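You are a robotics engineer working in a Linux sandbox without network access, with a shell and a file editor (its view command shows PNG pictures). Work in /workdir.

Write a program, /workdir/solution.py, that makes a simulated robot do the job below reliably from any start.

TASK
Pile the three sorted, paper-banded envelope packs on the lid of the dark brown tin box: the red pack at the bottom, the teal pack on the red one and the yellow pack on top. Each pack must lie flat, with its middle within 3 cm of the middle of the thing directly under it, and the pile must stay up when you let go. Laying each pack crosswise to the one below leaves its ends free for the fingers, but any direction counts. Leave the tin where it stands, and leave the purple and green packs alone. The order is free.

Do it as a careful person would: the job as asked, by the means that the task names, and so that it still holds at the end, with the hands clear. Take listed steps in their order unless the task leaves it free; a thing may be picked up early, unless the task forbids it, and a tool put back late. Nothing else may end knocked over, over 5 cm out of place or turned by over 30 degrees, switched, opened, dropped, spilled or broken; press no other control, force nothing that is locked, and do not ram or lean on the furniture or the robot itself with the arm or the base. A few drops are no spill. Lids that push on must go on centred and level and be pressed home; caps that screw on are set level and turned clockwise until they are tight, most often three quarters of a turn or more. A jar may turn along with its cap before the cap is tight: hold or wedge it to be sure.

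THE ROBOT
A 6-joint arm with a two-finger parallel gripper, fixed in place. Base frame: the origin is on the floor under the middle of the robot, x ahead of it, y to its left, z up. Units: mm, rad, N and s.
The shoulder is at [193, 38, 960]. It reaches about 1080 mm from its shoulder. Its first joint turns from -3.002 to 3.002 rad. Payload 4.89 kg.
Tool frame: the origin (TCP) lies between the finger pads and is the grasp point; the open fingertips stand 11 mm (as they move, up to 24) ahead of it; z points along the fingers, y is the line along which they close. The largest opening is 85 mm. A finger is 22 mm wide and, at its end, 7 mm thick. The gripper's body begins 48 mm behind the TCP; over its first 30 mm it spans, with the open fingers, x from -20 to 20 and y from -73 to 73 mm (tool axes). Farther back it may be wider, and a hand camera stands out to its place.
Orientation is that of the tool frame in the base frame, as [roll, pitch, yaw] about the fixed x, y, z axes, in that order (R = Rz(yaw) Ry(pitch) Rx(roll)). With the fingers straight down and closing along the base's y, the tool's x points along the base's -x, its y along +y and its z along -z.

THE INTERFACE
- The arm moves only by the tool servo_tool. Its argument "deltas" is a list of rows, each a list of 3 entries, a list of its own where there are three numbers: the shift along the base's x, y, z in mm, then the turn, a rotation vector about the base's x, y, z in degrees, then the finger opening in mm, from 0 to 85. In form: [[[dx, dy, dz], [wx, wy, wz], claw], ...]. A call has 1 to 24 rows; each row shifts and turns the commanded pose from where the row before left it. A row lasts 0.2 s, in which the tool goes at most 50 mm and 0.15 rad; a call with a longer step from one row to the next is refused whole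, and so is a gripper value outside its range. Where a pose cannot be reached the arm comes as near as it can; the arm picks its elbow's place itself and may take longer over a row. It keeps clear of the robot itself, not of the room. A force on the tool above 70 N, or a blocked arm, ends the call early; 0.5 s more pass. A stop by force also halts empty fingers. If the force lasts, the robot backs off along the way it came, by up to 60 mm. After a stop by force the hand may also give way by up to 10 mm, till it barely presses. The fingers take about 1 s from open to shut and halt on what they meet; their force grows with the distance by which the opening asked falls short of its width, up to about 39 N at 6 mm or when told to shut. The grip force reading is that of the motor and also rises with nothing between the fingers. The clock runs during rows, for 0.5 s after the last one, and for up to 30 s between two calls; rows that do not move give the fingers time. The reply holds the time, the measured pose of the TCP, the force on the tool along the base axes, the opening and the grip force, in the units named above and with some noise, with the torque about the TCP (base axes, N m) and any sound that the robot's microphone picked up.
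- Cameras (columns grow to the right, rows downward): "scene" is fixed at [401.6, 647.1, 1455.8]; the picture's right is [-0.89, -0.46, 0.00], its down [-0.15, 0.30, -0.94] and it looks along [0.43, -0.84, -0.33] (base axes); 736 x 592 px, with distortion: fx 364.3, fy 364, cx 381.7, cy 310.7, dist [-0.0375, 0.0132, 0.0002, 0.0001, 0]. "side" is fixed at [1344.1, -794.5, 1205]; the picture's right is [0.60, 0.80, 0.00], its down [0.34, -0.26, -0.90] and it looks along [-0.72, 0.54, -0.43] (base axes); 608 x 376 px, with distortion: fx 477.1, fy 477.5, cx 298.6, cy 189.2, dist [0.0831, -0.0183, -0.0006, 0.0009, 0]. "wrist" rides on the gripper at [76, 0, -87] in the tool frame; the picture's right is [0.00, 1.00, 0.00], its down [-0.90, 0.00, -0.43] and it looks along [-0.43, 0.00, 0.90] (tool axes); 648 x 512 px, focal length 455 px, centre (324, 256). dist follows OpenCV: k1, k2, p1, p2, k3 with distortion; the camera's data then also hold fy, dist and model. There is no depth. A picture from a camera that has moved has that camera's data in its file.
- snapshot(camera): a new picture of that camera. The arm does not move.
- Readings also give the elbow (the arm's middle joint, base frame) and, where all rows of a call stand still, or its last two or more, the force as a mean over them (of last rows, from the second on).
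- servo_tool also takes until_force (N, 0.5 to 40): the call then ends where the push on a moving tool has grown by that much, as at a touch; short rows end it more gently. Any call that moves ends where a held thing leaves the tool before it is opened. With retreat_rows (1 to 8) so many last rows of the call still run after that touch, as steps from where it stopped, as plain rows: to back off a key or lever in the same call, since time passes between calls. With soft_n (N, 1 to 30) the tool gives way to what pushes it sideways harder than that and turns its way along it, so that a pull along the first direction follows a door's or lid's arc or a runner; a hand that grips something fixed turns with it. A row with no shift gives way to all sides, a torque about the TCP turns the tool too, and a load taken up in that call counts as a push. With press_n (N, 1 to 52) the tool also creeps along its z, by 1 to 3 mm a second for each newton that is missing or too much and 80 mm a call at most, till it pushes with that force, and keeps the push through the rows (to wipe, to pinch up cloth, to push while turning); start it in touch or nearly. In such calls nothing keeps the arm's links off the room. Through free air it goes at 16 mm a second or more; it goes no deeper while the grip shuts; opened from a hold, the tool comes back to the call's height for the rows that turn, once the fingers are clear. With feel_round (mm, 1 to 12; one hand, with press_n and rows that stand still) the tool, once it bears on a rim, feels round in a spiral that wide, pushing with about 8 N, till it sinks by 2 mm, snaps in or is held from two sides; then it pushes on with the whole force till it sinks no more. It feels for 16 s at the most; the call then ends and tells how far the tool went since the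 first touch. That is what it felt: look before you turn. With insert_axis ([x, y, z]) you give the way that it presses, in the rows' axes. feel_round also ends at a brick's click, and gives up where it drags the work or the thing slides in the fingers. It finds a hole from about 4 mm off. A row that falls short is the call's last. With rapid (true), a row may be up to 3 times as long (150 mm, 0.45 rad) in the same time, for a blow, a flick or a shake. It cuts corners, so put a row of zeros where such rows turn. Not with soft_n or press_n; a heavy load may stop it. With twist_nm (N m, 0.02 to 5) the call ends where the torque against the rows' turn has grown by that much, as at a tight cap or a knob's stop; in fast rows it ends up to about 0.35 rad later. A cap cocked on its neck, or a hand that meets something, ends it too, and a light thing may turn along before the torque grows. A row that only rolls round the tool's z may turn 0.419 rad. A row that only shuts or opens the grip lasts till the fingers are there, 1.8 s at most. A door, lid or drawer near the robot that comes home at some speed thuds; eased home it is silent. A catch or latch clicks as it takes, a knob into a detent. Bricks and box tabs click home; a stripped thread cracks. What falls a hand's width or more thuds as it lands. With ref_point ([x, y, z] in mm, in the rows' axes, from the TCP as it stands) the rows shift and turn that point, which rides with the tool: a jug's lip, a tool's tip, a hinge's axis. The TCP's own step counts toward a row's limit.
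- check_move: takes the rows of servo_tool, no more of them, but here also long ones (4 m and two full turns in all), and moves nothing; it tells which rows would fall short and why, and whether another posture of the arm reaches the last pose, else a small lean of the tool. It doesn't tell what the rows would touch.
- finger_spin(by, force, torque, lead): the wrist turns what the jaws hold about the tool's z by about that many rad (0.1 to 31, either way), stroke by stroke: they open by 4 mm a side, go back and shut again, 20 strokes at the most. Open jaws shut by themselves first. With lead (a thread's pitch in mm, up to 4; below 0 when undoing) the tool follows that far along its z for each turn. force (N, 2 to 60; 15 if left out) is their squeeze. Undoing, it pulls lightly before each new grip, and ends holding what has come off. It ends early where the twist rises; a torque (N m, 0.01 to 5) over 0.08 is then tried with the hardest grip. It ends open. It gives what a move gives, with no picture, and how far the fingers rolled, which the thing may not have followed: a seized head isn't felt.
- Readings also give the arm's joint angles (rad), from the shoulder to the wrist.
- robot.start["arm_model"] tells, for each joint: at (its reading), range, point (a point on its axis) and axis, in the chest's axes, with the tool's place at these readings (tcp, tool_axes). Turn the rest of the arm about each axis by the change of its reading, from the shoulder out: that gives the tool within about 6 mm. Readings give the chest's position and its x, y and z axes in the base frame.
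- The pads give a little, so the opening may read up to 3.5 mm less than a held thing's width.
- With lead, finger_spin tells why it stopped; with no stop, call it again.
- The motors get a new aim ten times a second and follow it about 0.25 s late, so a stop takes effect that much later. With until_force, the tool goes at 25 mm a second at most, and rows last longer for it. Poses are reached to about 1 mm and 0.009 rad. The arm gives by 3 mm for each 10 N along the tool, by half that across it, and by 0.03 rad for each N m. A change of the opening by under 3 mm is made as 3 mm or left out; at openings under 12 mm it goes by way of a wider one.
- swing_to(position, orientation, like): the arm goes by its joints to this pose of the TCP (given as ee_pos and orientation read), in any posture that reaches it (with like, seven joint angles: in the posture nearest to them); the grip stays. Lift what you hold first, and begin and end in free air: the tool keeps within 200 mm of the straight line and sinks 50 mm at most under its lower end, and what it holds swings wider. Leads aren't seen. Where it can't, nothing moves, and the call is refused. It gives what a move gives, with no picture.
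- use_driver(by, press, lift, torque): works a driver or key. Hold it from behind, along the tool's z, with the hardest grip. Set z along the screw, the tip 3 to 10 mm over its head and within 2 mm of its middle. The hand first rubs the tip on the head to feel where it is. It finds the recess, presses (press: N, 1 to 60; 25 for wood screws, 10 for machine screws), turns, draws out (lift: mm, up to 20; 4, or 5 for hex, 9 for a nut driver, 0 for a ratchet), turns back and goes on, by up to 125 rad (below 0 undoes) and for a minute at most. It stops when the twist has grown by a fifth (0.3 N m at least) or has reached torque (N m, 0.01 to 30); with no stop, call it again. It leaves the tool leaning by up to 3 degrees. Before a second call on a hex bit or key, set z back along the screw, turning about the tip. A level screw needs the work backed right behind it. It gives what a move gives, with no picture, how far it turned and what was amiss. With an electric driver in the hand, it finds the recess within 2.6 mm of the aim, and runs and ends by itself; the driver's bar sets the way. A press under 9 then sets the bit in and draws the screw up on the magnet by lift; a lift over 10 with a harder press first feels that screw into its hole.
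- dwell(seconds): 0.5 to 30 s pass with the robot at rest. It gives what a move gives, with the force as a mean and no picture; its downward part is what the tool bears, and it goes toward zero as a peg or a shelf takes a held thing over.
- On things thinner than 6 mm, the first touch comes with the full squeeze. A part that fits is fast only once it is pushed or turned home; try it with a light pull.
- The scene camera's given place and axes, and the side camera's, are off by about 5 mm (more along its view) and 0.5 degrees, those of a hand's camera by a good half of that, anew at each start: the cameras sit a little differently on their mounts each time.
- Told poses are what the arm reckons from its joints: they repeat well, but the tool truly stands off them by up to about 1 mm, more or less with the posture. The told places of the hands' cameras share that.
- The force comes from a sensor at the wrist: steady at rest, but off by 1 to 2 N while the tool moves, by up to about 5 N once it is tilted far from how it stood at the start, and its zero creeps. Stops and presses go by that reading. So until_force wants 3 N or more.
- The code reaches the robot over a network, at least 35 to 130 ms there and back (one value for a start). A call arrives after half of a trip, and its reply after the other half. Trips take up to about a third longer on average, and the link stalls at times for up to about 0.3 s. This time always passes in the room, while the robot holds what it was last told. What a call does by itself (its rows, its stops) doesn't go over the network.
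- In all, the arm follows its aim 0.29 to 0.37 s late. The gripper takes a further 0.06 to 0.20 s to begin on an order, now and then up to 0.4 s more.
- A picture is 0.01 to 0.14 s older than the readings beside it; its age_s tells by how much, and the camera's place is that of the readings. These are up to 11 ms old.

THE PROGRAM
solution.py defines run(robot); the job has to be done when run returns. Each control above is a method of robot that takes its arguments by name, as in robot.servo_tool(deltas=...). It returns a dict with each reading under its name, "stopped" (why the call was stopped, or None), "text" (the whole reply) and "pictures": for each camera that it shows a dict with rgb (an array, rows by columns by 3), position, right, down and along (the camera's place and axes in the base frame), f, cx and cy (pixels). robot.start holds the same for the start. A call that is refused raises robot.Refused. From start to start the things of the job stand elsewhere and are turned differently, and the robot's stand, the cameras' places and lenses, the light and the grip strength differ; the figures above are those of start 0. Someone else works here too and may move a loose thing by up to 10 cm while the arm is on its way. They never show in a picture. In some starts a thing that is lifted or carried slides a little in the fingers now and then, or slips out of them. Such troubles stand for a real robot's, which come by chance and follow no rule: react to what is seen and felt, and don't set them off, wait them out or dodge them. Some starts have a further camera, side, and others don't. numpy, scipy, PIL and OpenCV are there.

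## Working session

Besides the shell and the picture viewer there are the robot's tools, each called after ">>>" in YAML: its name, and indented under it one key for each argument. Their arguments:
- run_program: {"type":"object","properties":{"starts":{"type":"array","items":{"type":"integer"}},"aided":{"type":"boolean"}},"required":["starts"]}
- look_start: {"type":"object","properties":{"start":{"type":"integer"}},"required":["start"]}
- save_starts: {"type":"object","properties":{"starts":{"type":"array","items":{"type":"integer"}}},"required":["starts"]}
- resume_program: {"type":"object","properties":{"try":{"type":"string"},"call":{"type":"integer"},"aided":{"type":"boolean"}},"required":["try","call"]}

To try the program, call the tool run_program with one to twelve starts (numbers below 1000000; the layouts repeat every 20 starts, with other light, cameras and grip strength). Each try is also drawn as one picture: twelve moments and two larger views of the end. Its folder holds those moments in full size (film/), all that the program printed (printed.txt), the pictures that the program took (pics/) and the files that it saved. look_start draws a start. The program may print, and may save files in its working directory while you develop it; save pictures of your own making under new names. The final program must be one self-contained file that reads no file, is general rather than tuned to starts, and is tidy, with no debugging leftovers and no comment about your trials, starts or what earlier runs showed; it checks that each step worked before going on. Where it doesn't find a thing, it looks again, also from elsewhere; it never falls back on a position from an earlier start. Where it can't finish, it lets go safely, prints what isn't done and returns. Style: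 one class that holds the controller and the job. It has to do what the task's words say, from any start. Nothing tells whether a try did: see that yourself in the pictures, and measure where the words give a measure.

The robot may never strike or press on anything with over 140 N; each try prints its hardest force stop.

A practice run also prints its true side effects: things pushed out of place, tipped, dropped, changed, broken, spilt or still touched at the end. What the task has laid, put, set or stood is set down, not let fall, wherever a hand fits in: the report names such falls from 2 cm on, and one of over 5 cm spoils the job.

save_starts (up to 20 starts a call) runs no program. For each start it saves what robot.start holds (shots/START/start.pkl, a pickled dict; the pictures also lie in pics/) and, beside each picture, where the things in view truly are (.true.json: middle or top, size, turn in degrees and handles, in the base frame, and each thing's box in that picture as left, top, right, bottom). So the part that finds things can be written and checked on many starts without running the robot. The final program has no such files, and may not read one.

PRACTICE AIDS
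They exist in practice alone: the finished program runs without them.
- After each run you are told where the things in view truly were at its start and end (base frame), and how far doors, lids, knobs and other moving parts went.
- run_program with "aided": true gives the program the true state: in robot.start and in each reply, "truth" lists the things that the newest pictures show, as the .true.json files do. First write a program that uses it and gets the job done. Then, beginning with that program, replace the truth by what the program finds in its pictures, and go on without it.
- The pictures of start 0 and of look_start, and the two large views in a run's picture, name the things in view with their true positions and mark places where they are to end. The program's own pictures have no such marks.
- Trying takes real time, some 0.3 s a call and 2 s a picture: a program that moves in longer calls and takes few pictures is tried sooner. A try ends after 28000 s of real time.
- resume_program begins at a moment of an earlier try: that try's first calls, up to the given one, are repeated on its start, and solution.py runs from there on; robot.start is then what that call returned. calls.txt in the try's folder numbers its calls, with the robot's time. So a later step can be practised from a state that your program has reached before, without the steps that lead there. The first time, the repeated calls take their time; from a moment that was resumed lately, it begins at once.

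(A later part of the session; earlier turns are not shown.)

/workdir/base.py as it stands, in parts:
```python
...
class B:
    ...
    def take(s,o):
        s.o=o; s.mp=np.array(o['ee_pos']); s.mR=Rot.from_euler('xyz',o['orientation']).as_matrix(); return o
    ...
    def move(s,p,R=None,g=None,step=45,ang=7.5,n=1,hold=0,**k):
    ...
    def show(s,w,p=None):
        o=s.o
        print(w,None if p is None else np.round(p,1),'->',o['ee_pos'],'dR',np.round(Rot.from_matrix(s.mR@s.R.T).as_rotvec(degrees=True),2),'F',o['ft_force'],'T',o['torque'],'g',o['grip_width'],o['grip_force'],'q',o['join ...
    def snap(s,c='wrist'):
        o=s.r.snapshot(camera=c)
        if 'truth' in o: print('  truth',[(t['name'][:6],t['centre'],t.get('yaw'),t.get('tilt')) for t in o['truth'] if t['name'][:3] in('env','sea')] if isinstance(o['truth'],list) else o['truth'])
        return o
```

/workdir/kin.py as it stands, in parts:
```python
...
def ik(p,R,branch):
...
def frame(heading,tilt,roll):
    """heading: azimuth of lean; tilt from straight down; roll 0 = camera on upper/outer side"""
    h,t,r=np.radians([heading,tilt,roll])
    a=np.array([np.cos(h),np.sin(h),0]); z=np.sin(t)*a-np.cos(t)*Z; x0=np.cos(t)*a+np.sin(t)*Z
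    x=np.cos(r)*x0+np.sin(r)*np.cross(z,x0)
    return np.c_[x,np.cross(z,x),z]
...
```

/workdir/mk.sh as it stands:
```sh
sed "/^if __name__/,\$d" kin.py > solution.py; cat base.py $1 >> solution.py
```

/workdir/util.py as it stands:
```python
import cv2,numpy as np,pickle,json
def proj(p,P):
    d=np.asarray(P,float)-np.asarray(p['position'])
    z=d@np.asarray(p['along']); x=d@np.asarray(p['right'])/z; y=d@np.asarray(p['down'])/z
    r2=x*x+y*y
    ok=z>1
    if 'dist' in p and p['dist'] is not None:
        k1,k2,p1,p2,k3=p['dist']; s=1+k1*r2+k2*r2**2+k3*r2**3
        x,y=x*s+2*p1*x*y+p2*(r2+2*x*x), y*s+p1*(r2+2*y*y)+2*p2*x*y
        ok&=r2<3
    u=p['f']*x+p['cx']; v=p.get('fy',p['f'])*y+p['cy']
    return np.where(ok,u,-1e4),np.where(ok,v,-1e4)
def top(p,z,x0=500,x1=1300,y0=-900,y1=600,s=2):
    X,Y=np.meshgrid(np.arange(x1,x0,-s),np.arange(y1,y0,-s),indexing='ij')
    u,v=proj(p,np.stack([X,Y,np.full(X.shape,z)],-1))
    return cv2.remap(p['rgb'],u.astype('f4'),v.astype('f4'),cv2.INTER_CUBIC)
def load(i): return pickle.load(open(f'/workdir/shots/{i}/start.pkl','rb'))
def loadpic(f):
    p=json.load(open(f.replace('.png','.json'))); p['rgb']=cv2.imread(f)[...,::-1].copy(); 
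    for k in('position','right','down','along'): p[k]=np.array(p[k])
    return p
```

View /workdir/v/a.png

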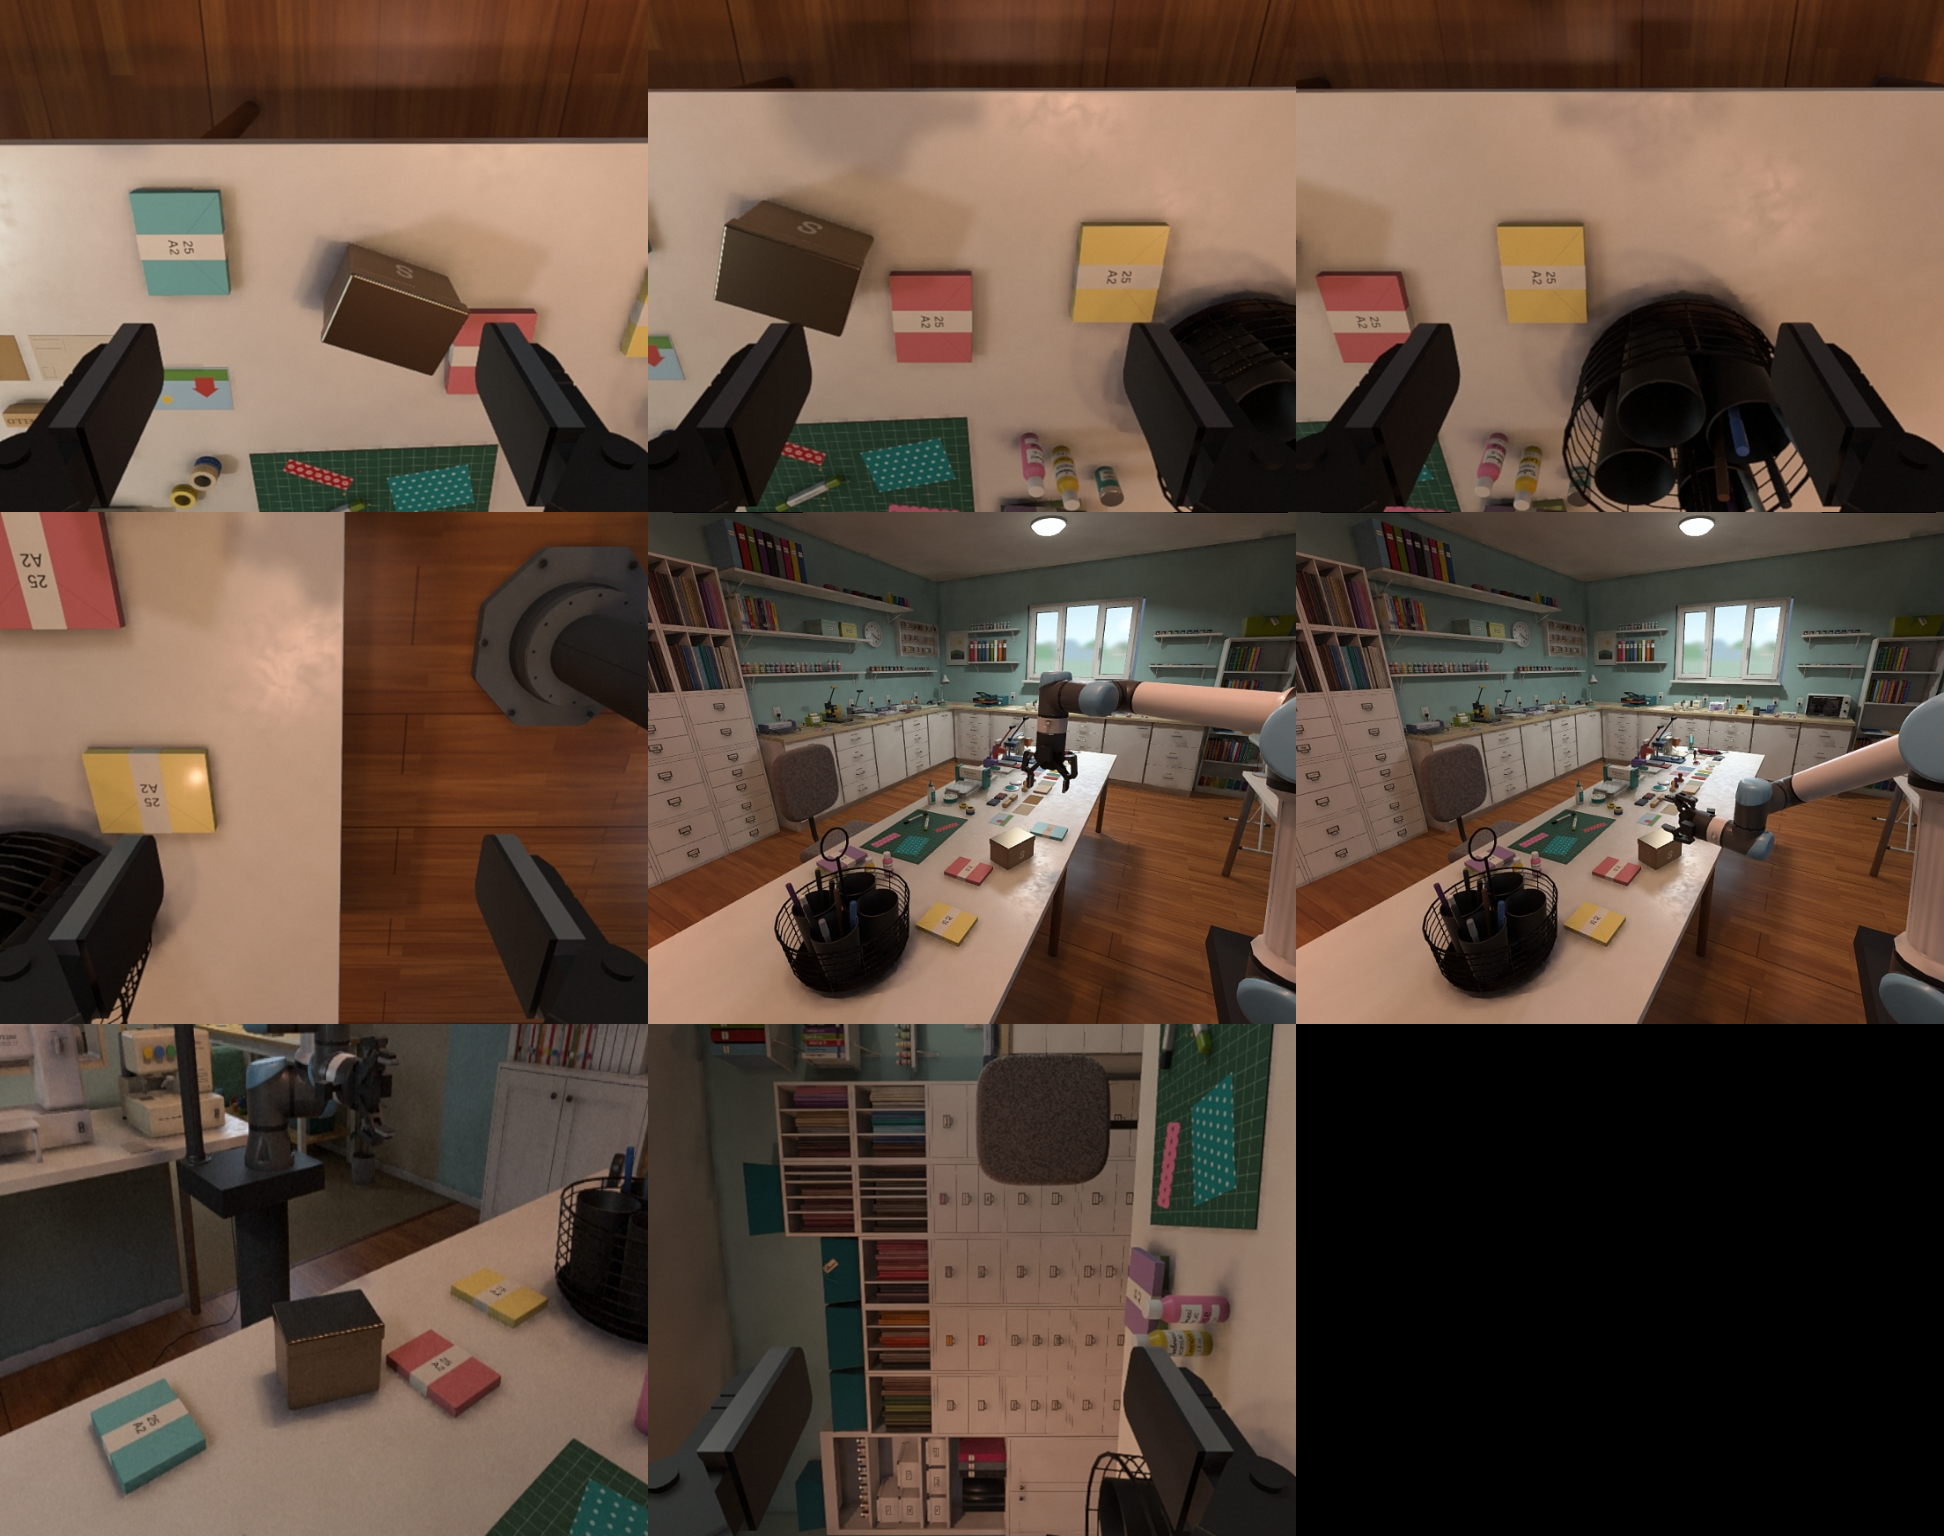

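```bash
cd /workdir; cat >> base.py <<'E'
    def swing(s,p,R,br):
        q=ik(np.array(p,float),R,br)
        s.take(s.r.swing_to(position=list(map(float,p)),orientation=list(Rot.from_matrix(R).as_euler('xyz')),like=list(q))); s.p=np.array(p,float); s.R=R; s.show('swing',p)
    def things(s):
        return [t for t in s.o['truth'] if t['name'][:3] in('env','sea')]
    def tr(s):
        print('  truth',[(t['name'][:3],t['centre'],t.get('yaw'),t.get('tilt')) for t in s.things()])
def V(*a): return np.array(a,float)
E
cat > e2.py <<'E'
def run(robot):
    b=B(robot)
    b.move([620,-200,1050],frame(0,0,180))
    b.move([905,-206,950],frame(0,20,180)); 
    R=frame(0,0,180)
    b.move([850,-206,900],R,g=70)
    b.move([880,-206,785],R); b.snap()
    b.move([880,-206,755],until_force=5); print(b.o['text'])
    z=b.mp[2]
    b.move([880,-206,z-1],hold=3); b.tr()
    b.move([840,-206,z-1],step=10); b.tr()
    b.move([800,-206,z-1],step=10,hold=3); b.tr(); b.snap()
    b.move([760,-206,z-2.5],step=20); b.tr()
    b.move([700,-206,z-2.5],step=20,press_n=8); b.tr(); print(b.o['text'])
    b.move([640,-206,b.p[2]],frame(-40,0,180),step=20,ang=5,press_n=8); b.tr(); b.snap()
    b.move([620,-206,b.p[2]],step=10,press_n=8); b.tr()
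    b.move([620,-206,950],g=85); b.snap(); b.tr()
E
./mk.sh e2.py
```

```text
(no output)
```

>>> run_program:
  starts: [0]
  aided: true

```text
start 0: the program ran to its end; ended at 24 s after 17 calls; force stops 0; side effects: none; picture: runs/004_start0/film.png
truly, at the start (base frame, mm): envelope pack middle [905.0, -206.0, 743.0], turned 0.0 degrees; sealed keepsake tin middle [800.0, -364.0, 782.0], turned -111.0 degrees; envelope pack middle [729.0, -634.0, 743.0], turned 0.0 degrees; envelope pack middle [834.0, 47.0, 743.0], turned 0.0 degrees
truly, at the end (base frame, mm): envelope pack middle [652.0, -228.0, 743.0], turned -35.0 degrees; sealed keepsake tin middle [799.0, -369.0, 782.0], turned -108.0 degrees; envelope pack middle [729.0, -634.0, 743.0], turned 0.0 degrees; envelope pack middle [834.0, 47.0, 743.0], turned 0.0 degrees
1, 2.241, 1.569, -0.469] t 16.5 STOP None []
  truth [('env', [796.0, -207.0, 743.0], 0.0, 0), ('sea', [800.0, -364.0, 782.0], -111.0, 0), ('env', [729.0, -634.0, 743.0], 0.0, 0), ('env', [834.0, 47.0, 743.0], 0.0, 0)]
move [ 700.  -206.   764.3] -> [701.4, -207.0, 766.7] dR [ 0.03 -0.29 -0.09] F [3.1, 0.1, 6.7] T [-0.01, 0.0, 0.0] g 70.8 1.5 q [-0.513, 0.714, 0.0, 1.628, 2.346, 1.569, -0.511] t 17.9 STOP None []
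  truth [('env', [736.0, -208.0, 743.0], 0.0, 0), ('sea', [800.0, -364.0, 782.0], -111.0, 0), ('env', [729.0, -634.0, 743.0], 0.0, 0), ('env', [834.0, 47.0, 743.0], 0.0, 0)]
time: 17.9
ee_pos: [701.4, -207.0, 766.7]
orientation: [3.141, 0.005, 3.14]
ft_force: [3.1, 0.1, 6.7]
torque: [-0.01, 0.0, 0.0]
grip_width: 70.8
grip_force: 1.5
joint angles: [-0.513, 0.714, 0.0, 1.628, 2.346, 1.569, -0.511]
elbow: [306.0, -129.9, 1281.2]
joints allow a turn about the tool's z of: [3.491, -2.443]
chest position: [-0.2, -0.1, 960.0]
chest axes: [[1.0, 0.0, 0.0001], [0.0, 1.0, 0.0], [-0.0001, 0.0, 1.0]]
move [ 640.  -206.   766.7] -> [639.7, -205.4, 766.5] dR [-0.04 -0.19 -0.03] F [3.3, -1.0, 6.8] T [0.04, 0.09, 0.1] g 70.8 2.5 q [-0.56, 0.616, 0.0, 1.82, 2.44, 1.571, 0.136] t 20.3 STOP None []
  truth [('env', [672.0, -227.0, 743.0], -35.0, 0), ('sea', [799.0, -369.0, 782.0], -108.0, 0), ('env', [729.0, -634.0, 743.0], 0.0, 0), ('env', [834.0, 47.0, 743.0], 0.0, 0)]
  truth [('envelo', [672.0, -227.0, 743.0], -35.0, 0), ('sealed', [799.0, -369.0, 782.0], -108.0, 0), ('envelo', [729.0, -634.0, 743.0], 0.0, 0), ('envelo', [834.0, 47.0, 743.0], 0.0, 0)]
move [ 620.  -206.   766.5] -> [619.7, -206.4, 766.4] dR [ 0.01 -0.31 -0.08] F [4.2, 0.2, 7.8] T [0.09, 0.1, 0.03] g 71.2 3.1 q [-0.581, 0.586, 0.0, 1.88, 2.47, 1.567, 0.119] t 21.7 STOP None []
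  truth [('env', [653.0, -227.0, 743.0], -35.0, 0), ('sea', [799.0, -369.0, 782.0], -108.0, 0), ('env', [729.0, -634.0, 743.0], 0.0, 0), ('env', [834.0, 47.0, 743.0], 0.0, 0)]
move [ 620 -206  950] -> [619.4, -205.4, 947.0] dR [ 0.01 -0.31 -0.08] F [0.0, -0.1, -0.1] T [0.02, 0.01, -0.02] g 85.2 0.1 q [-0.579, 0.309, 0.0, 1.728, 2.04, 1.567, 0.12] t 23.4 STOP None []
  truth [('envelo', [652.0, -228.0, 743.0], -35.0, 0), ('sealed', [799.0, -369.0, 782.0], -108.0, 0), ('envelo', [729.0, -634.0, 743.0], 0.0, 0), ('envelo', [834.0, 47.0, 743.0], 0.0, 0)]
  truth [('env', [652.0, -228.0, 743.0], -35.0, 0), ('sea', [799.0, -369.0, 782.0], -108.0, 0), ('env', [729.0, -634.0, 743.0], 0.0, 0), ('env', [834.0, 47.0, 743.0], 0.0, 0)]
```

```bash
cd /workdir; grep -E "^move|truth|stop" runs/004_start0/printed.txt | grep -v envelo| cut -c1-230 | head -24; cat > sheet.py <<'E'
import cv2,glob,numpy as np,sys
fs=[]
for a in sys.argv[2:]: fs+=sorted(glob.glob(a))
fs=[f for f in fs if '/000_' not in f]
c=int(sys.argv[1]); w=min(648,1600//c); h=w*512//648
ims=[]
for f in fs:
    m=cv2.resize(cv2.imread(f),(w,h),interpolation=cv2.INTER_AREA); cv2.putText(m,f.split('/')[1][:16]+' '+f.split('/')[-1][:9],(3,14),0,.45,(0,255,0),1); ims.append(m)
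while len(ims)%c: ims.append(ims[0]*0)
cv2.imwrite('v/a.png',np.vstack([np.hstack(ims[k:k+c]) for k in range(0,len(ims),c)]))
E
python3 sheet.py 2 'runs/004_start0/pics/*.png'
```

```text
move [ 620 -200 1050] -> [620.1, -199.4, 1049.6] dR [-0.02  0.11 -0.03] F [-0.4, 0.2, 0.2] T [-0.03, -0.07, 0.01] g 85.2 0.1 q [-0.569, 0.229, 0.0, 1.553, 1.782, 1.573, -0.569] t 2.7 STOP None []
move [ 905 -206  950] -> [904.9, -206.3, 949.3] dR [ 0.09  0.29 -0.17] F [-0.9, -0.5, -0.8] T [0.02, -0.12, 0.06] g 85.2 0.1 q [-0.435, 0.808, 0.0, 1.04, 2.161, 1.428, -0.41] t 4.9 STOP None []
move [ 850 -206  900] -> [849.5, -206.4, 899.9] dR [ 0.09 -0.17 -0.09] F [-0.1, -0.3, 0.0] T [0.05, -0.02, 0.0] g 70.5 0.1 q [-0.422, 0.866, 0.0, 0.946, 1.815, 1.567, -0.419] t 6.3 STOP None []
move [ 880 -206  785] -> [879.7, -206.1, 784.3] dR [ 0.09 -0.   -0.09] F [0.0, -0.3, 0.3] T [0.07, -0.03, 0.0] g 70.5 0.0 q [-0.407, 1.056, 0.0, 0.888, 1.944, 1.569, -0.403] t 7.7 STOP None []
move [ 880 -206  755] -> [879.5, -206.1, 766.8] dR [-0.03  0.   -0.09] F [0.2, 0.0, 1.1] T [-0.05, -0.03, 0.02] g 70.5 0.7 q [-0.407, 1.075, 0.0, 0.899, 1.974, 1.571, -0.403] t 9.6 STOP stopped in row 1: the force on the tool chan
stopped in row 1: the force on the tool changed by as much as was asked; the commanded pose now lies on the row's line, as far along as the tool got
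move [ 880.  -206.   765.8] -> [880.3, -206.1, 766.5] dR [-0.03 -0.11 -0.21] F [-0.5, 0.0, 2.6] T [-0.08, 0.0, 0.0] g 70.5 0.7 q [-0.405, 1.075, 0.0, 0.897, 1.972, 1.571, -0.403] t 11.2 STOP None []
  truth [('env', [905.0, -206.0, 743.0], 0.0, 0), ('sea', [800.0, -364.0, 782.0], -111.0, 0), ('env', [729.0, -634.0, 743.0], 0.0, 0), ('env', [834.0, 47.0, 743.0], 0.0, 0)]
move [ 840.  -206.   765.8] -> [840.1, -205.9, 766.7] dR [-0.03 -0.11 -0.09] F [2.1, -0.1, 3.4] T [0.0, 0.1, 0.01] g 70.5 0.9 q [-0.426, 0.977, 0.0, 1.098, 2.077, 1.569, -0.424] t 12.8 STOP None []
  truth [('env', [869.0, -206.0, 743.0], 0.0, 0), ('sea', [800.0, -364.0, 782.0], -111.0, 0), ('env', [729.0, -634.0, 743.0], 0.0, 0), ('env', [834.0, 47.0, 743.0], 0.0, 0)]
move [ 800.  -206.   765.8] -> [800.2, -206.6, 766.7] dR [-0.03 -0.11 -0.09] F [1.9, 0.2, 2.3] T [-0.04, 0.07, 0.03] g 70.5 1.1 q [-0.449, 0.892, 0.0, 1.271, 2.162, 1.569, -0.447] t 14.9 STOP None []
  truth [('env', [833.0, -208.0, 743.0], 0.0, 0), ('sea', [800.0, -364.0, 782.0], -111.0, 0), ('env', [729.0, -634.0, 743.0], 0.0, 0), ('env', [834.0, 47.0, 743.0], 0.0, 0)]
move [ 760.  -206.   764.3] -> [761.1, -206.5, 766.6] dR [ 0.03 -0.17 -0.09] F [2.6, 0.5, 5.2] T [-0.02, 0.05, 0.02] g 70.5 1.0 q [-0.471, 0.817, 0.0, 1.421, 2.241, 1.569, -0.469] t 16.5 STOP None []
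  truth [('env', [796.0, -207.0, 743.0], 0.0, 0), ('sea', [800.0, -364.0, 782.0], -111.0, 0), ('env', [729.0, -634.0, 743.0], 0.0, 0), ('env', [834.0, 47.0, 743.0], 0.0, 0)]
move [ 700.  -206.   764.3] -> [701.4, -207.0, 766.7] dR [ 0.03 -0.29 -0.09] F [3.1, 0.1, 6.7] T [-0.01, 0.0, 0.0] g 70.8 1.5 q [-0.513, 0.714, 0.0, 1.628, 2.346, 1.569, -0.511] t 17.9 STOP None []
  truth [('env', [736.0, -208.0, 743.0], 0.0, 0), ('sea', [800.0, -364.0, 782.0], -111.0, 0), ('env', [729.0, -634.0, 743.0], 0.0, 0), ('env', [834.0, 47.0, 743.0], 0.0, 0)]
move [ 640.  -206.   766.7] -> [639.7, -205.4, 766.5] dR [-0.04 -0.19 -0.03] F [3.3, -1.0, 6.8] T [0.04, 0.09, 0.1] g 70.8 2.5 q [-0.56, 0.616, 0.0, 1.82, 2.44, 1.571, 0.136] t 20.3 STOP None []
  truth [('env', [672.0, -227.0, 743.0], -35.0, 0), ('sea', [799.0, -369.0, 782.0], -108.0, 0), ('env', [729.0, -634.0, 743.0], 0.0, 0), ('env', [834.0, 47.0, 743.0], 0.0, 0)]
move [ 620.  -206.   766.5] -> [619.7, -206.4, 766.4] dR [ 0.01 -0.31 -0.08] F [4.2, 0.2, 7.8] T [0.09, 0.1, 0.03] g 71.2 3.1 q [-0.581, 0.586, 0.0, 1.88, 2.47, 1.567, 0.119] t 21.7 STOP None []
  truth [('env', [653.0, -227.0, 743.0], -35.0, 0), ('sea', [799.0, -369.0, 782.0], -108.0, 0), ('env', [729.0, -634.0, 743.0], 0.0, 0), ('env', [834.0, 47.0, 743.0], 0.0, 0)]
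move [ 620 -206  950] -> [619.4, -205.4, 947.0] dR [ 0.01 -0.31 -0.08] F [0.0, -0.1, -0.1] T [0.02, 0.01, -0.02] g 85.2 0.1 q [-0.579, 0.309, 0.0, 1.728, 2.04, 1.567, 0.12] t 23.4 STOP None []
  truth [('env', [652.0, -228.0, 743.0], -35.0, 0), ('sea', [799.0, -369.0, 782.0], -108.0, 0), ('env', [729.0, -634.0, 743.0], 0.0, 0), ('env', [834.0, 47.0, 743.0], 0.0, 0)]
```

View /workdir/v/a.png

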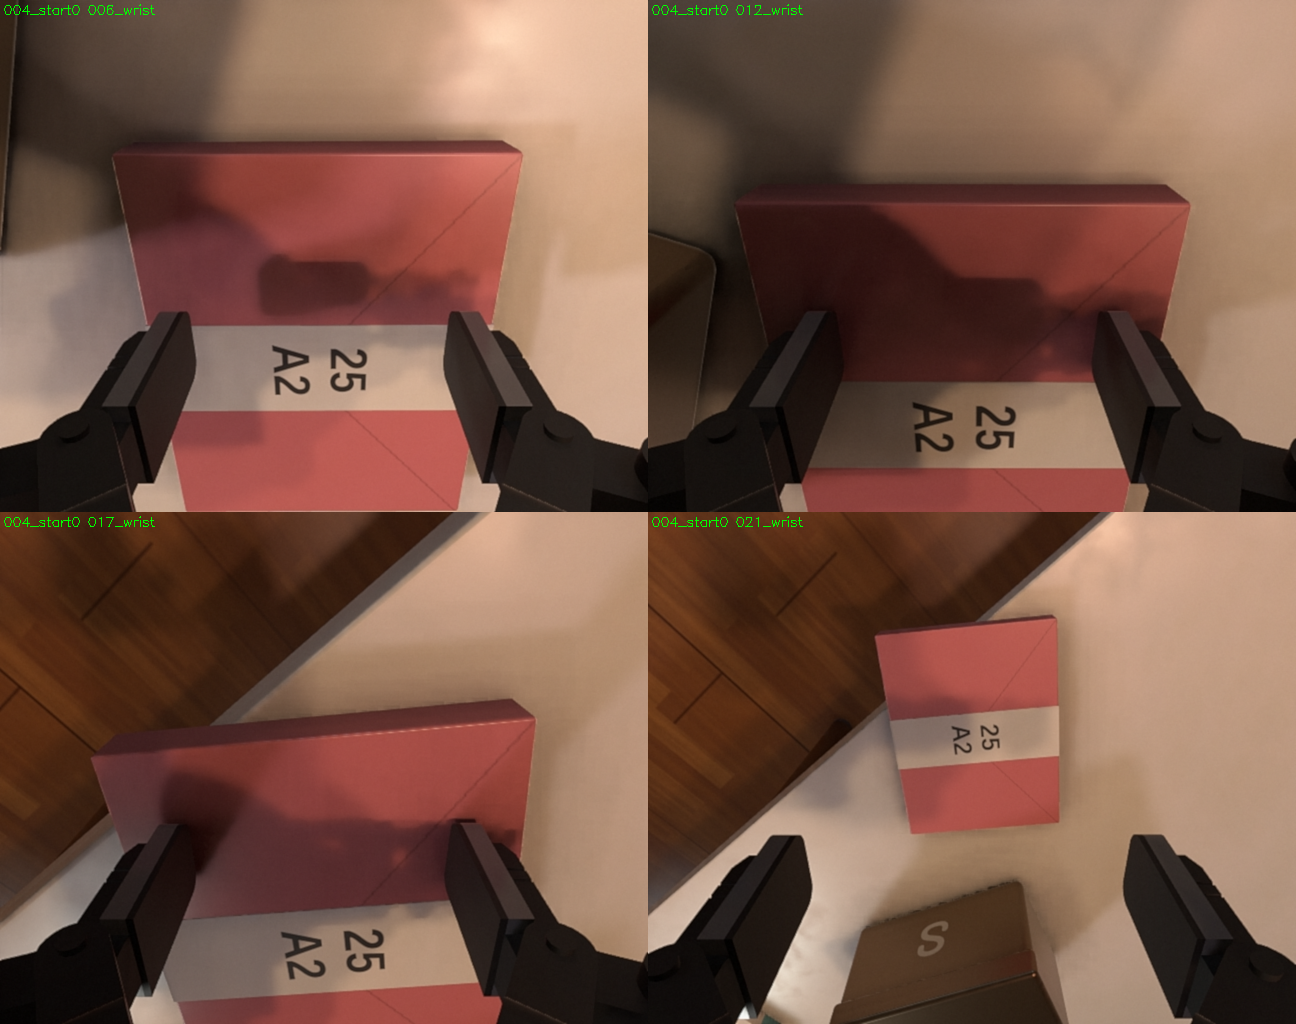

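```bash
cd /workdir; python3 -c "
from util import *
p=loadpic('runs/003_start0/pics/006_wrist.png')
g=p['rgb'][:,300:340].mean((1,2)); print(np.round(g[84:98]))
for v in (88,91):
    d=p['along']+(v-256)/p['f']*p['down']; print(p['position']+d*(735-p['position'][2])/d[2])
"
cat > e3.py <<'E'
def run(robot):
    b=B(robot)
    EDGE=596
    b.move([620,-200,1050],frame(0,0,180))
    R=frame(0,0,180)
    b.move([850,-206,900],R,g=70)
    b.move([880,-206,785],R)
    b.move([895,-206,775]); b.move([895,-206,755],until_force=4)
    z=b.mp[2]
    b.move([680,-150,z-2],step=25,press_n=8); b.tr()
    b.move([EDGE+25,-150,b.p[2]],frame(-45,0,180),step=20,ang=5,press_n=8); b.tr()
    b.move([620,-150,1050],g=50); b.snap(); b.tr()
    t=b.things()[0]; c=V(*t['centre']); h=t['yaw']; u=V(np.cos(np.radians(h)),np.sin(np.radians(h)),0)
    R=frame(h,90,90)
    b.swing([650,-150,1000],R,-1)
    d=28
    tcp=c+u*(-73+d-23.5)
    b.move(tcp-u*45+V(0,0,130),R)
    b.move(tcp-u*45,R); b.snap()
    b.move(tcp,R,step=15,hold=2); b.snap(); b.snap('side'); b.snap('scene')
    b.move(tcp,g=0,hold=3); b.tr(); b.snap()
    b.move(tcp+V(0,0,15),step=8,hold=3); b.tr(); b.snap()
    b.move(tcp+V(0,0,150),step=25,hold=3); b.tr(); b.snap();b.snap('side')
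    tin=b.things()[1]; T=V(*tin['centre']); h=tin['yaw']+90; u=V(np.cos(np.radians(h)),np.sin(np.radians(h)),0)
    R=frame(h,90,90)
    tcp=T+u*(-50-6-23.5); tcp[2]=838
    b.move(tcp+V(0,0,50),R,step=30,ang=5,hold=3); b.tr(); b.snap()
    b.move(tcp+V(0,0,8),step=20,hold=3); b.tr(); b.snap()
    for k in (4,2,1,0,-1,-2):
        b.move(tcp+V(0,0,k),hold=3); b.tr()
    b.move(tcp,hold=1)
    b.move(tcp,g=30,hold=3); b.tr(); b.snap(); b.snap('side')
    b.move(tcp-u*50,step=15); b.tr(); b.snap()
    b.move(tcp-u*80+V(0,0,150),g=85); b.tr()
E
./mk.sh e3.py
```

```text
[ 31.  30.  29.  44.  72.  77.  85. 118. 144. 151. 150. 149. 148. 147.]
[ 594.07851348 -150.20401671  735.        ]
[ 597.31599632 -150.20547804  735.        ]
```

>>> run_program:
  starts: [0]
  aided: true

```text
start 0: the program ran to its end; ended at 58 s after 41 calls; force stops 0; side effects: none; picture: runs/005_start0/film.png
truly, at the start (base frame, mm): envelope pack middle [905.0, -206.0, 743.0], turned 0.0 degrees; sealed keepsake tin middle [800.0, -364.0, 782.0], turned -111.0 degrees; envelope pack middle [729.0, -634.0, 743.0], turned 0.0 degrees; envelope pack middle [834.0, 47.0, 743.0], turned 0.0 degrees
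truly, at the end (base frame, mm): envelope pack middle [677.0, -153.0, 743.0], turned -12.0 degrees; sealed keepsake tin middle [800.0, -364.0, 782.0], turned -111.0 degrees; envelope pack middle [729.0, -634.0, 743.0], turned 0.0 degrees; envelope pack middle [834.0, 47.0, 743.0], turned 0.0 degrees
, 1.042, -1.145, 1.574] t 49.7 STOP None []
  truth [('env', [677.0, -153.0, 743.0], -12.0, 0), ('sea', [800.0, -364.0, 782.0], -111.0, 0), ('env', [729.0, -634.0, 743.0], 0.0, 0), ('env', [834.0, 47.0, 743.0], 0.0, 0)]
move [ 725.8 -335.5  836. ] -> [725.5, -336.0, 836.1] dR [-0.1  -0.26  0.3 ] F [-1.6, -0.7, -3.8] T [-0.25, -0.4, 0.3] g 29.2 25.0 q [-0.787, 0.744, 0.0, 1.866, 1.044, -1.145, 1.574] t 51.3 STOP None []
  truth [('env', [677.0, -153.0, 743.0], -12.0, 0), ('sea', [800.0, -364.0, 782.0], -111.0, 0), ('env', [729.0, -634.0, 743.0], 0.0, 0), ('env', [834.0, 47.0, 743.0], 0.0, 0)]
move [ 725.8 -335.5  838. ] -> [725.5, -335.8, 838.2] dR [-0.1  -0.26  0.3 ] F [-1.8, -0.5, -3.7] T [-0.26, -0.41, 0.29] g 29.2 24.7 q [-0.787, 0.74, 0.0, 1.866, 1.04, -1.145, 1.574] t 52.4 STOP None []
move [ 725.8 -335.5  838. ] -> [725.5, -335.7, 838.2] dR [-0.12 -0.31 -0.21] F [-1.2, -1.0, -3.6] T [-0.25, -0.37, 0.31] g 30.0 0.1 q [-0.782, 0.74, 0.0, 1.868, 1.04, -1.157, 1.574] t 54.6 STOP None []
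  truth [('env', [677.0, -153.0, 743.0], -12.0, 0), ('sea', [800.0, -364.0, 782.0], -111.0, 0), ('env', [729.0, -634.0, 743.0], 0.0, 0), ('env', [834.0, 47.0, 743.0], 0.0, 0)]
  truth [('envelo', [677.0, -153.0, 743.0], -12.0, 0), ('sealed', [800.0, -364.0, 782.0], -111.0, 0), ('envelo', [729.0, -634.0, 743.0], 0.0, 0), ('envelo', [834.0, 47.0, 743.0], 0.0, 0)]
  truth [('envelo', [677.0, -153.0, 743.0], -12.0, 0), ('sealed', [800.0, -364.0, 782.0], -111.0, 0), ('envelo', [729.0, -634.0, 743.0], 0.0, 0), ('envelo', [834.0, 47.0, 743.0], 0.0, 0)]
move [ 679.1 -317.6  838. ] -> [678.6, -317.6, 838.3] dR [-0.08 -0.2  -0.21] F [-1.2, -1.0, -3.3] T [-0.2, -0.34, 0.32] g 30.0 0.0 q [-0.829, 0.677, 0.0, 2.021, 1.133, -1.112, 1.574] t 56.5 STOP None []
  truth [('env', [677.0, -153.0, 743.0], -12.0, 0), ('sea', [800.0, -364.0, 782.0], -111.0, 0), ('env', [729.0, -634.0, 743.0], 0.0, 0), ('env', [834.0, 47.0, 743.0], 0.0, 0)]
  truth [('envelo', [677.0, -153.0, 743.0], -12.0, 0), ('sealed', [800.0, -364.0, 782.0], -111.0, 0), ('envelo', [729.0, -634.0, 743.0], 0.0, 0), ('envelo', [834.0, 47.0, 743.0], 0.0, 0)]
move [ 651.1 -306.8  988. ] -> [650.5, -306.3, 988.2] dR [ 0.15  0.39 -0.21] F [-1.3, -0.9, -3.8] T [-0.24, -0.4, 0.29] g 84.8 0.1 q [-0.86, 0.302, 0.0, 2.051, 0.773, -1.08, 1.567] t 58.4 STOP None []
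  truth [('env', [677.0, -153.0, 743.0], -12.0, 0), ('sea', [800.0, -364.0, 782.0], -111.0, 0), ('env', [729.0, -634.0, 743.0], 0.0, 0), ('env', [834.0, 47.0, 743.0], 0.0, 0)]
```

```bash
cd /workdir; grep -E "^move|^swing|truth|stop" runs/005_start0/printed.txt | grep -v envelo| sed "s/, ('sea'.*//" | cut -c1-330 | head -26; python3 sheet.py 3 'runs/005_start0/pics/0[012]*.png'
```

```text
move [ 620 -200 1050] -> [620.1, -199.4, 1049.6] dR [-0.02  0.11 -0.03] F [-0.4, 0.2, 0.2] T [-0.03, -0.07, 0.01] g 85.2 0.1 q [-0.569, 0.229, 0.0, 1.553, 1.782, 1.573, -0.569] t 2.7 STOP None []
move [ 850 -206  900] -> [850.2, -206.0, 899.0] dR [-0.02  0.17 -0.03] F [-0.3, 0.0, -0.2] T [-0.01, -0.06, 0.0] g 70.5 0.1 q [-0.419, 0.871, 0.0, 0.937, 1.805, 1.573, -0.419] t 4.9 STOP None []
move [ 880 -206  785] -> [879.9, -206.3, 785.0] dR [-0.02  0.11 -0.03] F [-0.3, -0.2, 0.1] T [0.02, -0.07, 0.0] g 70.5 0.0 q [-0.405, 1.056, 0.0, 0.887, 1.941, 1.571, -0.405] t 6.3 STOP None []
move [ 895 -206  775] -> [895.2, -206.5, 774.8] dR [-0.02  0.11 -0.03] F [-0.1, 0.1, 0.1] T [-0.02, -0.04, -0.02] g 70.5 0.1 q [-0.398, 1.112, 0.0, 0.801, 1.911, 1.571, -0.398] t 7.2 STOP None []
move [ 895 -206  755] -> [895.5, -206.4, 766.8] dR [0.02 0.   0.03] F [0.5, -0.2, 1.8] T [-0.02, 0.01, 0.03] g 70.5 0.2 q [-0.398, 1.121, 0.0, 0.805, 1.925, 1.571, -0.398] t 8.6 STOP stopped in row 1: the force on the tool changed by as much as was asked; the commanded pose now lies on the row's line, as far along as the tool go
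move [ 680.  -150.   764.8] -> [681.7, -150.2, 766.6] dR [-0.21 -0.17  0.03] F [3.9, -1.1, 8.8] T [-0.06, 0.08, 0.01] g 71.2 2.8 q [-0.447, 0.656, 0.0, 1.744, 2.405, 1.573, -0.449] t 11.4 STOP None []
  truth [('env', [693.0, -151.0, 743.0], 0.0, 0)
move [ 621.  -150.   766.6] -> [666.2, -149.7, 766.9] dR [-0.14 -0.06 35.28] F [-1.0, -0.8, 2.2] T [0.1, -0.01, 0.06] g 70.5 0.0 q [-0.457, 0.632, 0.0, 1.789, 2.423, 1.573, -0.288] t 12.7 STOP stopped in row 4: the held thing left the tool; the commanded pose is now the measured one []
  truth [('env', [675.0, -153.0, 743.0], -12.0, 0)
move [ 620 -150 1050] -> [620.7, -149.8, 1048.9] dR [-0.14 -0.06 35.51] F [0.1, 0.2, -0.4] T [-0.02, 0.02, -0.01] g 50.5 0.0 q [-0.494, 0.194, 0.0, 1.599, 1.796, 1.571, -0.328] t 14.9 STOP None []
  truth [('env', [675.0, -153.0, 743.0], -12.0, 0)
swing [ 650 -150 1000] -> [649.7, -150.4, 999.9] dR [0.01 0.07 0.07] F [-1.8, -1.0, -3.1] T [-0.14, -0.31, 0.3] g 50.5 0.0 q [-0.651, 0.157, 0.0, 2.206, 0.791, -1.126, 1.569] t 19.0 STOP None []
move [ 564.  -129.4  873. ] -> [563.7, -129.8, 873.2] dR [-0.1   0.09  0.07] F [-1.4, -0.9, -3.2] T [-0.15, -0.32, 0.29] g 50.5 0.1 q [-0.792, 0.375, 0.0, 2.538, 1.339, -0.986, 1.567] t 20.6 STOP None []
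move [ 564.  -129.4  743. ] -> [563.5, -129.4, 742.6] dR [-0.11  0.04  0.07] F [-1.9, -0.8, -3.5] T [-0.16, -0.37, 0.29] g 50.5 0.2 q [-0.792, 0.899, 0.0, 2.471, 1.799, -0.984, 1.569] t 22.0 STOP None []
move [ 608.  -138.8  743. ] -> [606.3, -138.4, 742.2] dR [-0.17  0.05 -0.22] F [-6.7, -0.5, -5.7] T [-0.18, -0.41, 0.33] g 55.2 2.1 q [-0.703, 0.873, 0.0, 2.353, 1.655, -1.08, 1.566] t 24.8 STOP None []
move [ 608.  -138.8  743. ] -> [603.2, -137.9, 741.0] dR [-0.05  0.32  0.01] F [-16.8, -1.2, -8.4] T [-0.4, -0.41, 0.4] g 33.5 20.8 q [-0.712, 0.876, 0.0, 2.36, 1.658, -1.068, 1.566] t 31.6 STOP None []
  truth [('env', [673.0, -152.0, 743.0], -12.0, 0)
move [ 608.  -138.8  758. ] -> [604.1, -138.0, 755.6] dR [0.23 1.08 0.01] F [-12.4, -0.8, -9.3] T [-0.23, 0.05, 0.27] g 30.8 23.3 q [-0.71, 0.815, 0.0, 2.37, 1.592, -1.07, 1.56] t 33.5 STOP None []
  truth [('env', [677.0, -153.0, 743.0], -12.0, 0)
move [ 608.  -138.8  893. ] -> [607.6, -138.8, 892.5] dR [ 0.14  0.1  -0.1 ] F [-1.9, -0.6, -3.9] T [-0.17, -0.43, 0.23] g 29.2 25.0 q [-0.703, 0.361, 0.0, 2.405, 1.194, -1.077, 1.573] t 36.2 STOP None []
  truth [('env', [677.0, -153.0, 743.0], -12.0, 0)
move [ 725.8 -335.5  888. ] -> [725.6, -335.9, 888.3] dR [-0.1  -0.26  0.3 ] F [-1.4, -0.3, -3.5] T [-0.24, -0.35, 0.23] g 29.2 24.7 q [-0.787, 0.637, 0.0, 1.866, 0.935, -1.145, 1.574] t 39.5 STOP None []
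  truth [('env', [677.0, -153.0, 743.0], -12.0, 0)
move [ 725.8 -335.5  846. ] -> [725.7, -335.7, 845.9] dR [-0.1  -0.26  0.3 ] F [-1.6, -0.7, -3.6] T [-0.24, -0.38, 0.3] g 29.2 24.7 q [-0.787, 0.724, 0.0, 1.866, 1.025, -1.145, 1.574] t 41.6 STOP None []
  truth [('env', [677.0, -153.0, 743.0], -12.0, 0)
move [ 725.8 -335.5  842. ] -> [725.5, -335.7, 841.9] dR [-0.1  -0.26  0.3 ] F [-1.1, -0.7, -3.3] T [-0.21, -0.32, 0.29] g 29.2 25.4 q [-0.787, 0.731, 0.0, 1.866, 1.031, -1.145, 1.574] t 43.4 STOP None []
```

View /workdir/v/a.png

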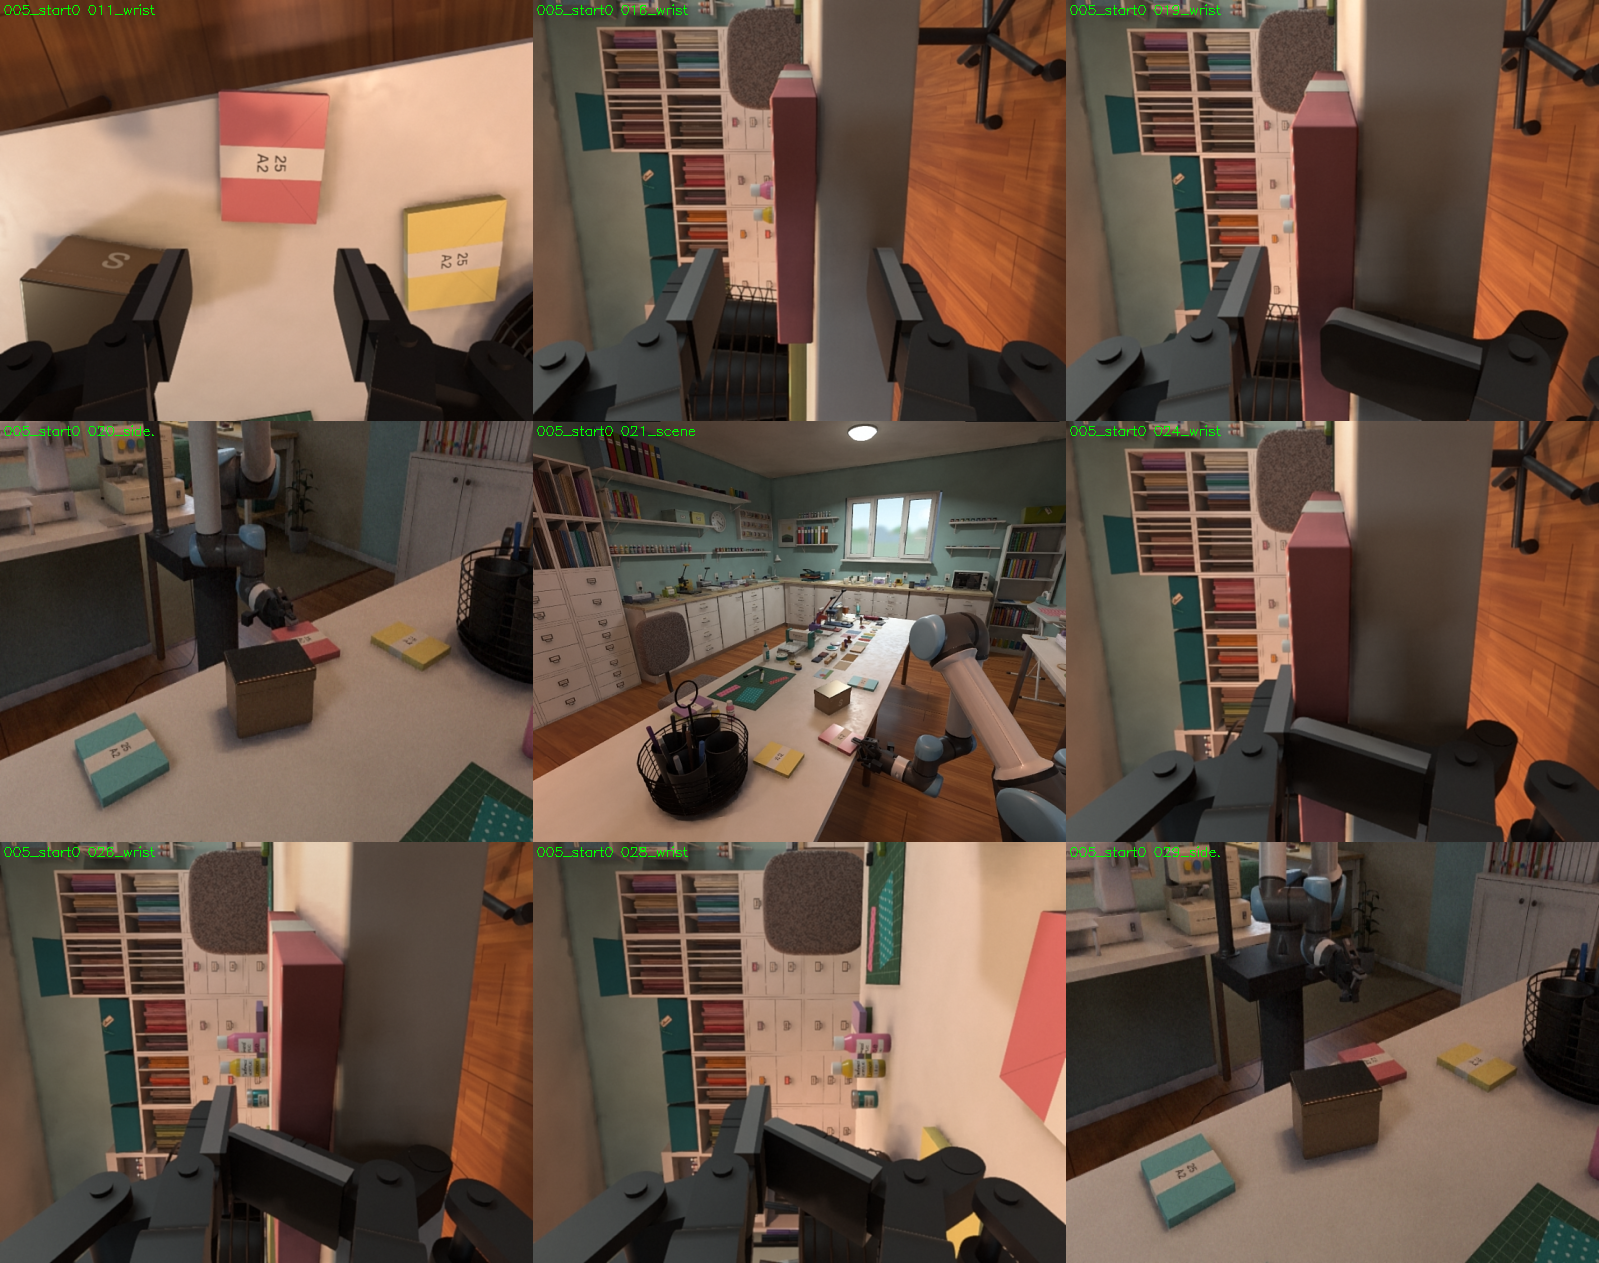

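```bash
cd /workdir; cat > e4.py <<'E'
def U(h): return V(np.cos(np.radians(h)),np.sin(np.radians(h)),0)
def run(robot):
    b=B(robot)
    EDGE=595
    b.move([620,-200,1050],frame(0,0,180))
    R=frame(0,30,0)
    b.move([750,-206,950],frame(0,0,90),g=80)
    b.move([850,-206,900],R,g=80)
    b.move([880,-206,785],R)
    b.move([900,-206,775]); b.move([900,-206,750],until_force=4); b.snap('side')
    z=b.mp[2]
    b.move([EDGE+25,-150,z-2],step=20,press_n=7); b.tr(); b.snap('side'); b.snap()
    b.move(b.p+V(0,0,30)); b.p=b.mp.copy()
    b.move([620,-150,1050],frame(0,0,90),g=50); b.snap(); b.tr()
    t=b.things()[0]; c=V(*t['centre']); h=t['yaw']-30; u=U(h)
    if c[0]>EDGE+35: return
    R=frame(h,90,90)
    b.swing([650,-150,1000],R,-1)
    d=24
    tcp=c+U(t['yaw'])*(-73+d)+U(t['yaw']+90)*20-u*23.5
    b.move(tcp-u*45+V(0,0,130),R)
    b.move(tcp-u*45,R); b.snap()
    b.move(tcp,R,step=15,hold=2); b.snap()
    b.move(tcp,g=0,hold=3); b.tr(); b.snap()
    b.move(tcp+V(0,0,15),step=8,hold=3); b.tr(); b.snap()
    b.move(tcp+V(0,0,150),step=25,hold=3); b.tr(); b.snap();b.snap('side')
    tin=b.things()[1]; T=V(*tin['centre']); h=tin['yaw']+90; u=U(h-30)
    R=frame(h-30,90,90)
    tcp=T+U(h)*(-50-6-5.5)+U(h+90)*20-u*23.5; tcp[2]=838
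    b.move(tcp+V(0,0,50),R,step=30,ang=5,hold=3); b.tr(); b.snap()
    b.move(tcp+V(0,0,8),step=20,hold=3); b.tr(); b.snap()
    for k in (4,2,1,0,-1,-2,-4):
        b.move(tcp+V(0,0,k),hold=3); b.tr()
    b.move(tcp,hold=1)
    b.move(tcp,g=26,hold=3); b.tr(); b.snap(); b.snap('side')
    b.move(tcp-u*50,step=15); b.tr(); b.snap()
    b.move(tcp-u*80+V(0,0,150),g=85); b.tr()
E
./mk.sh e4.py
```

```text
(no output)
```

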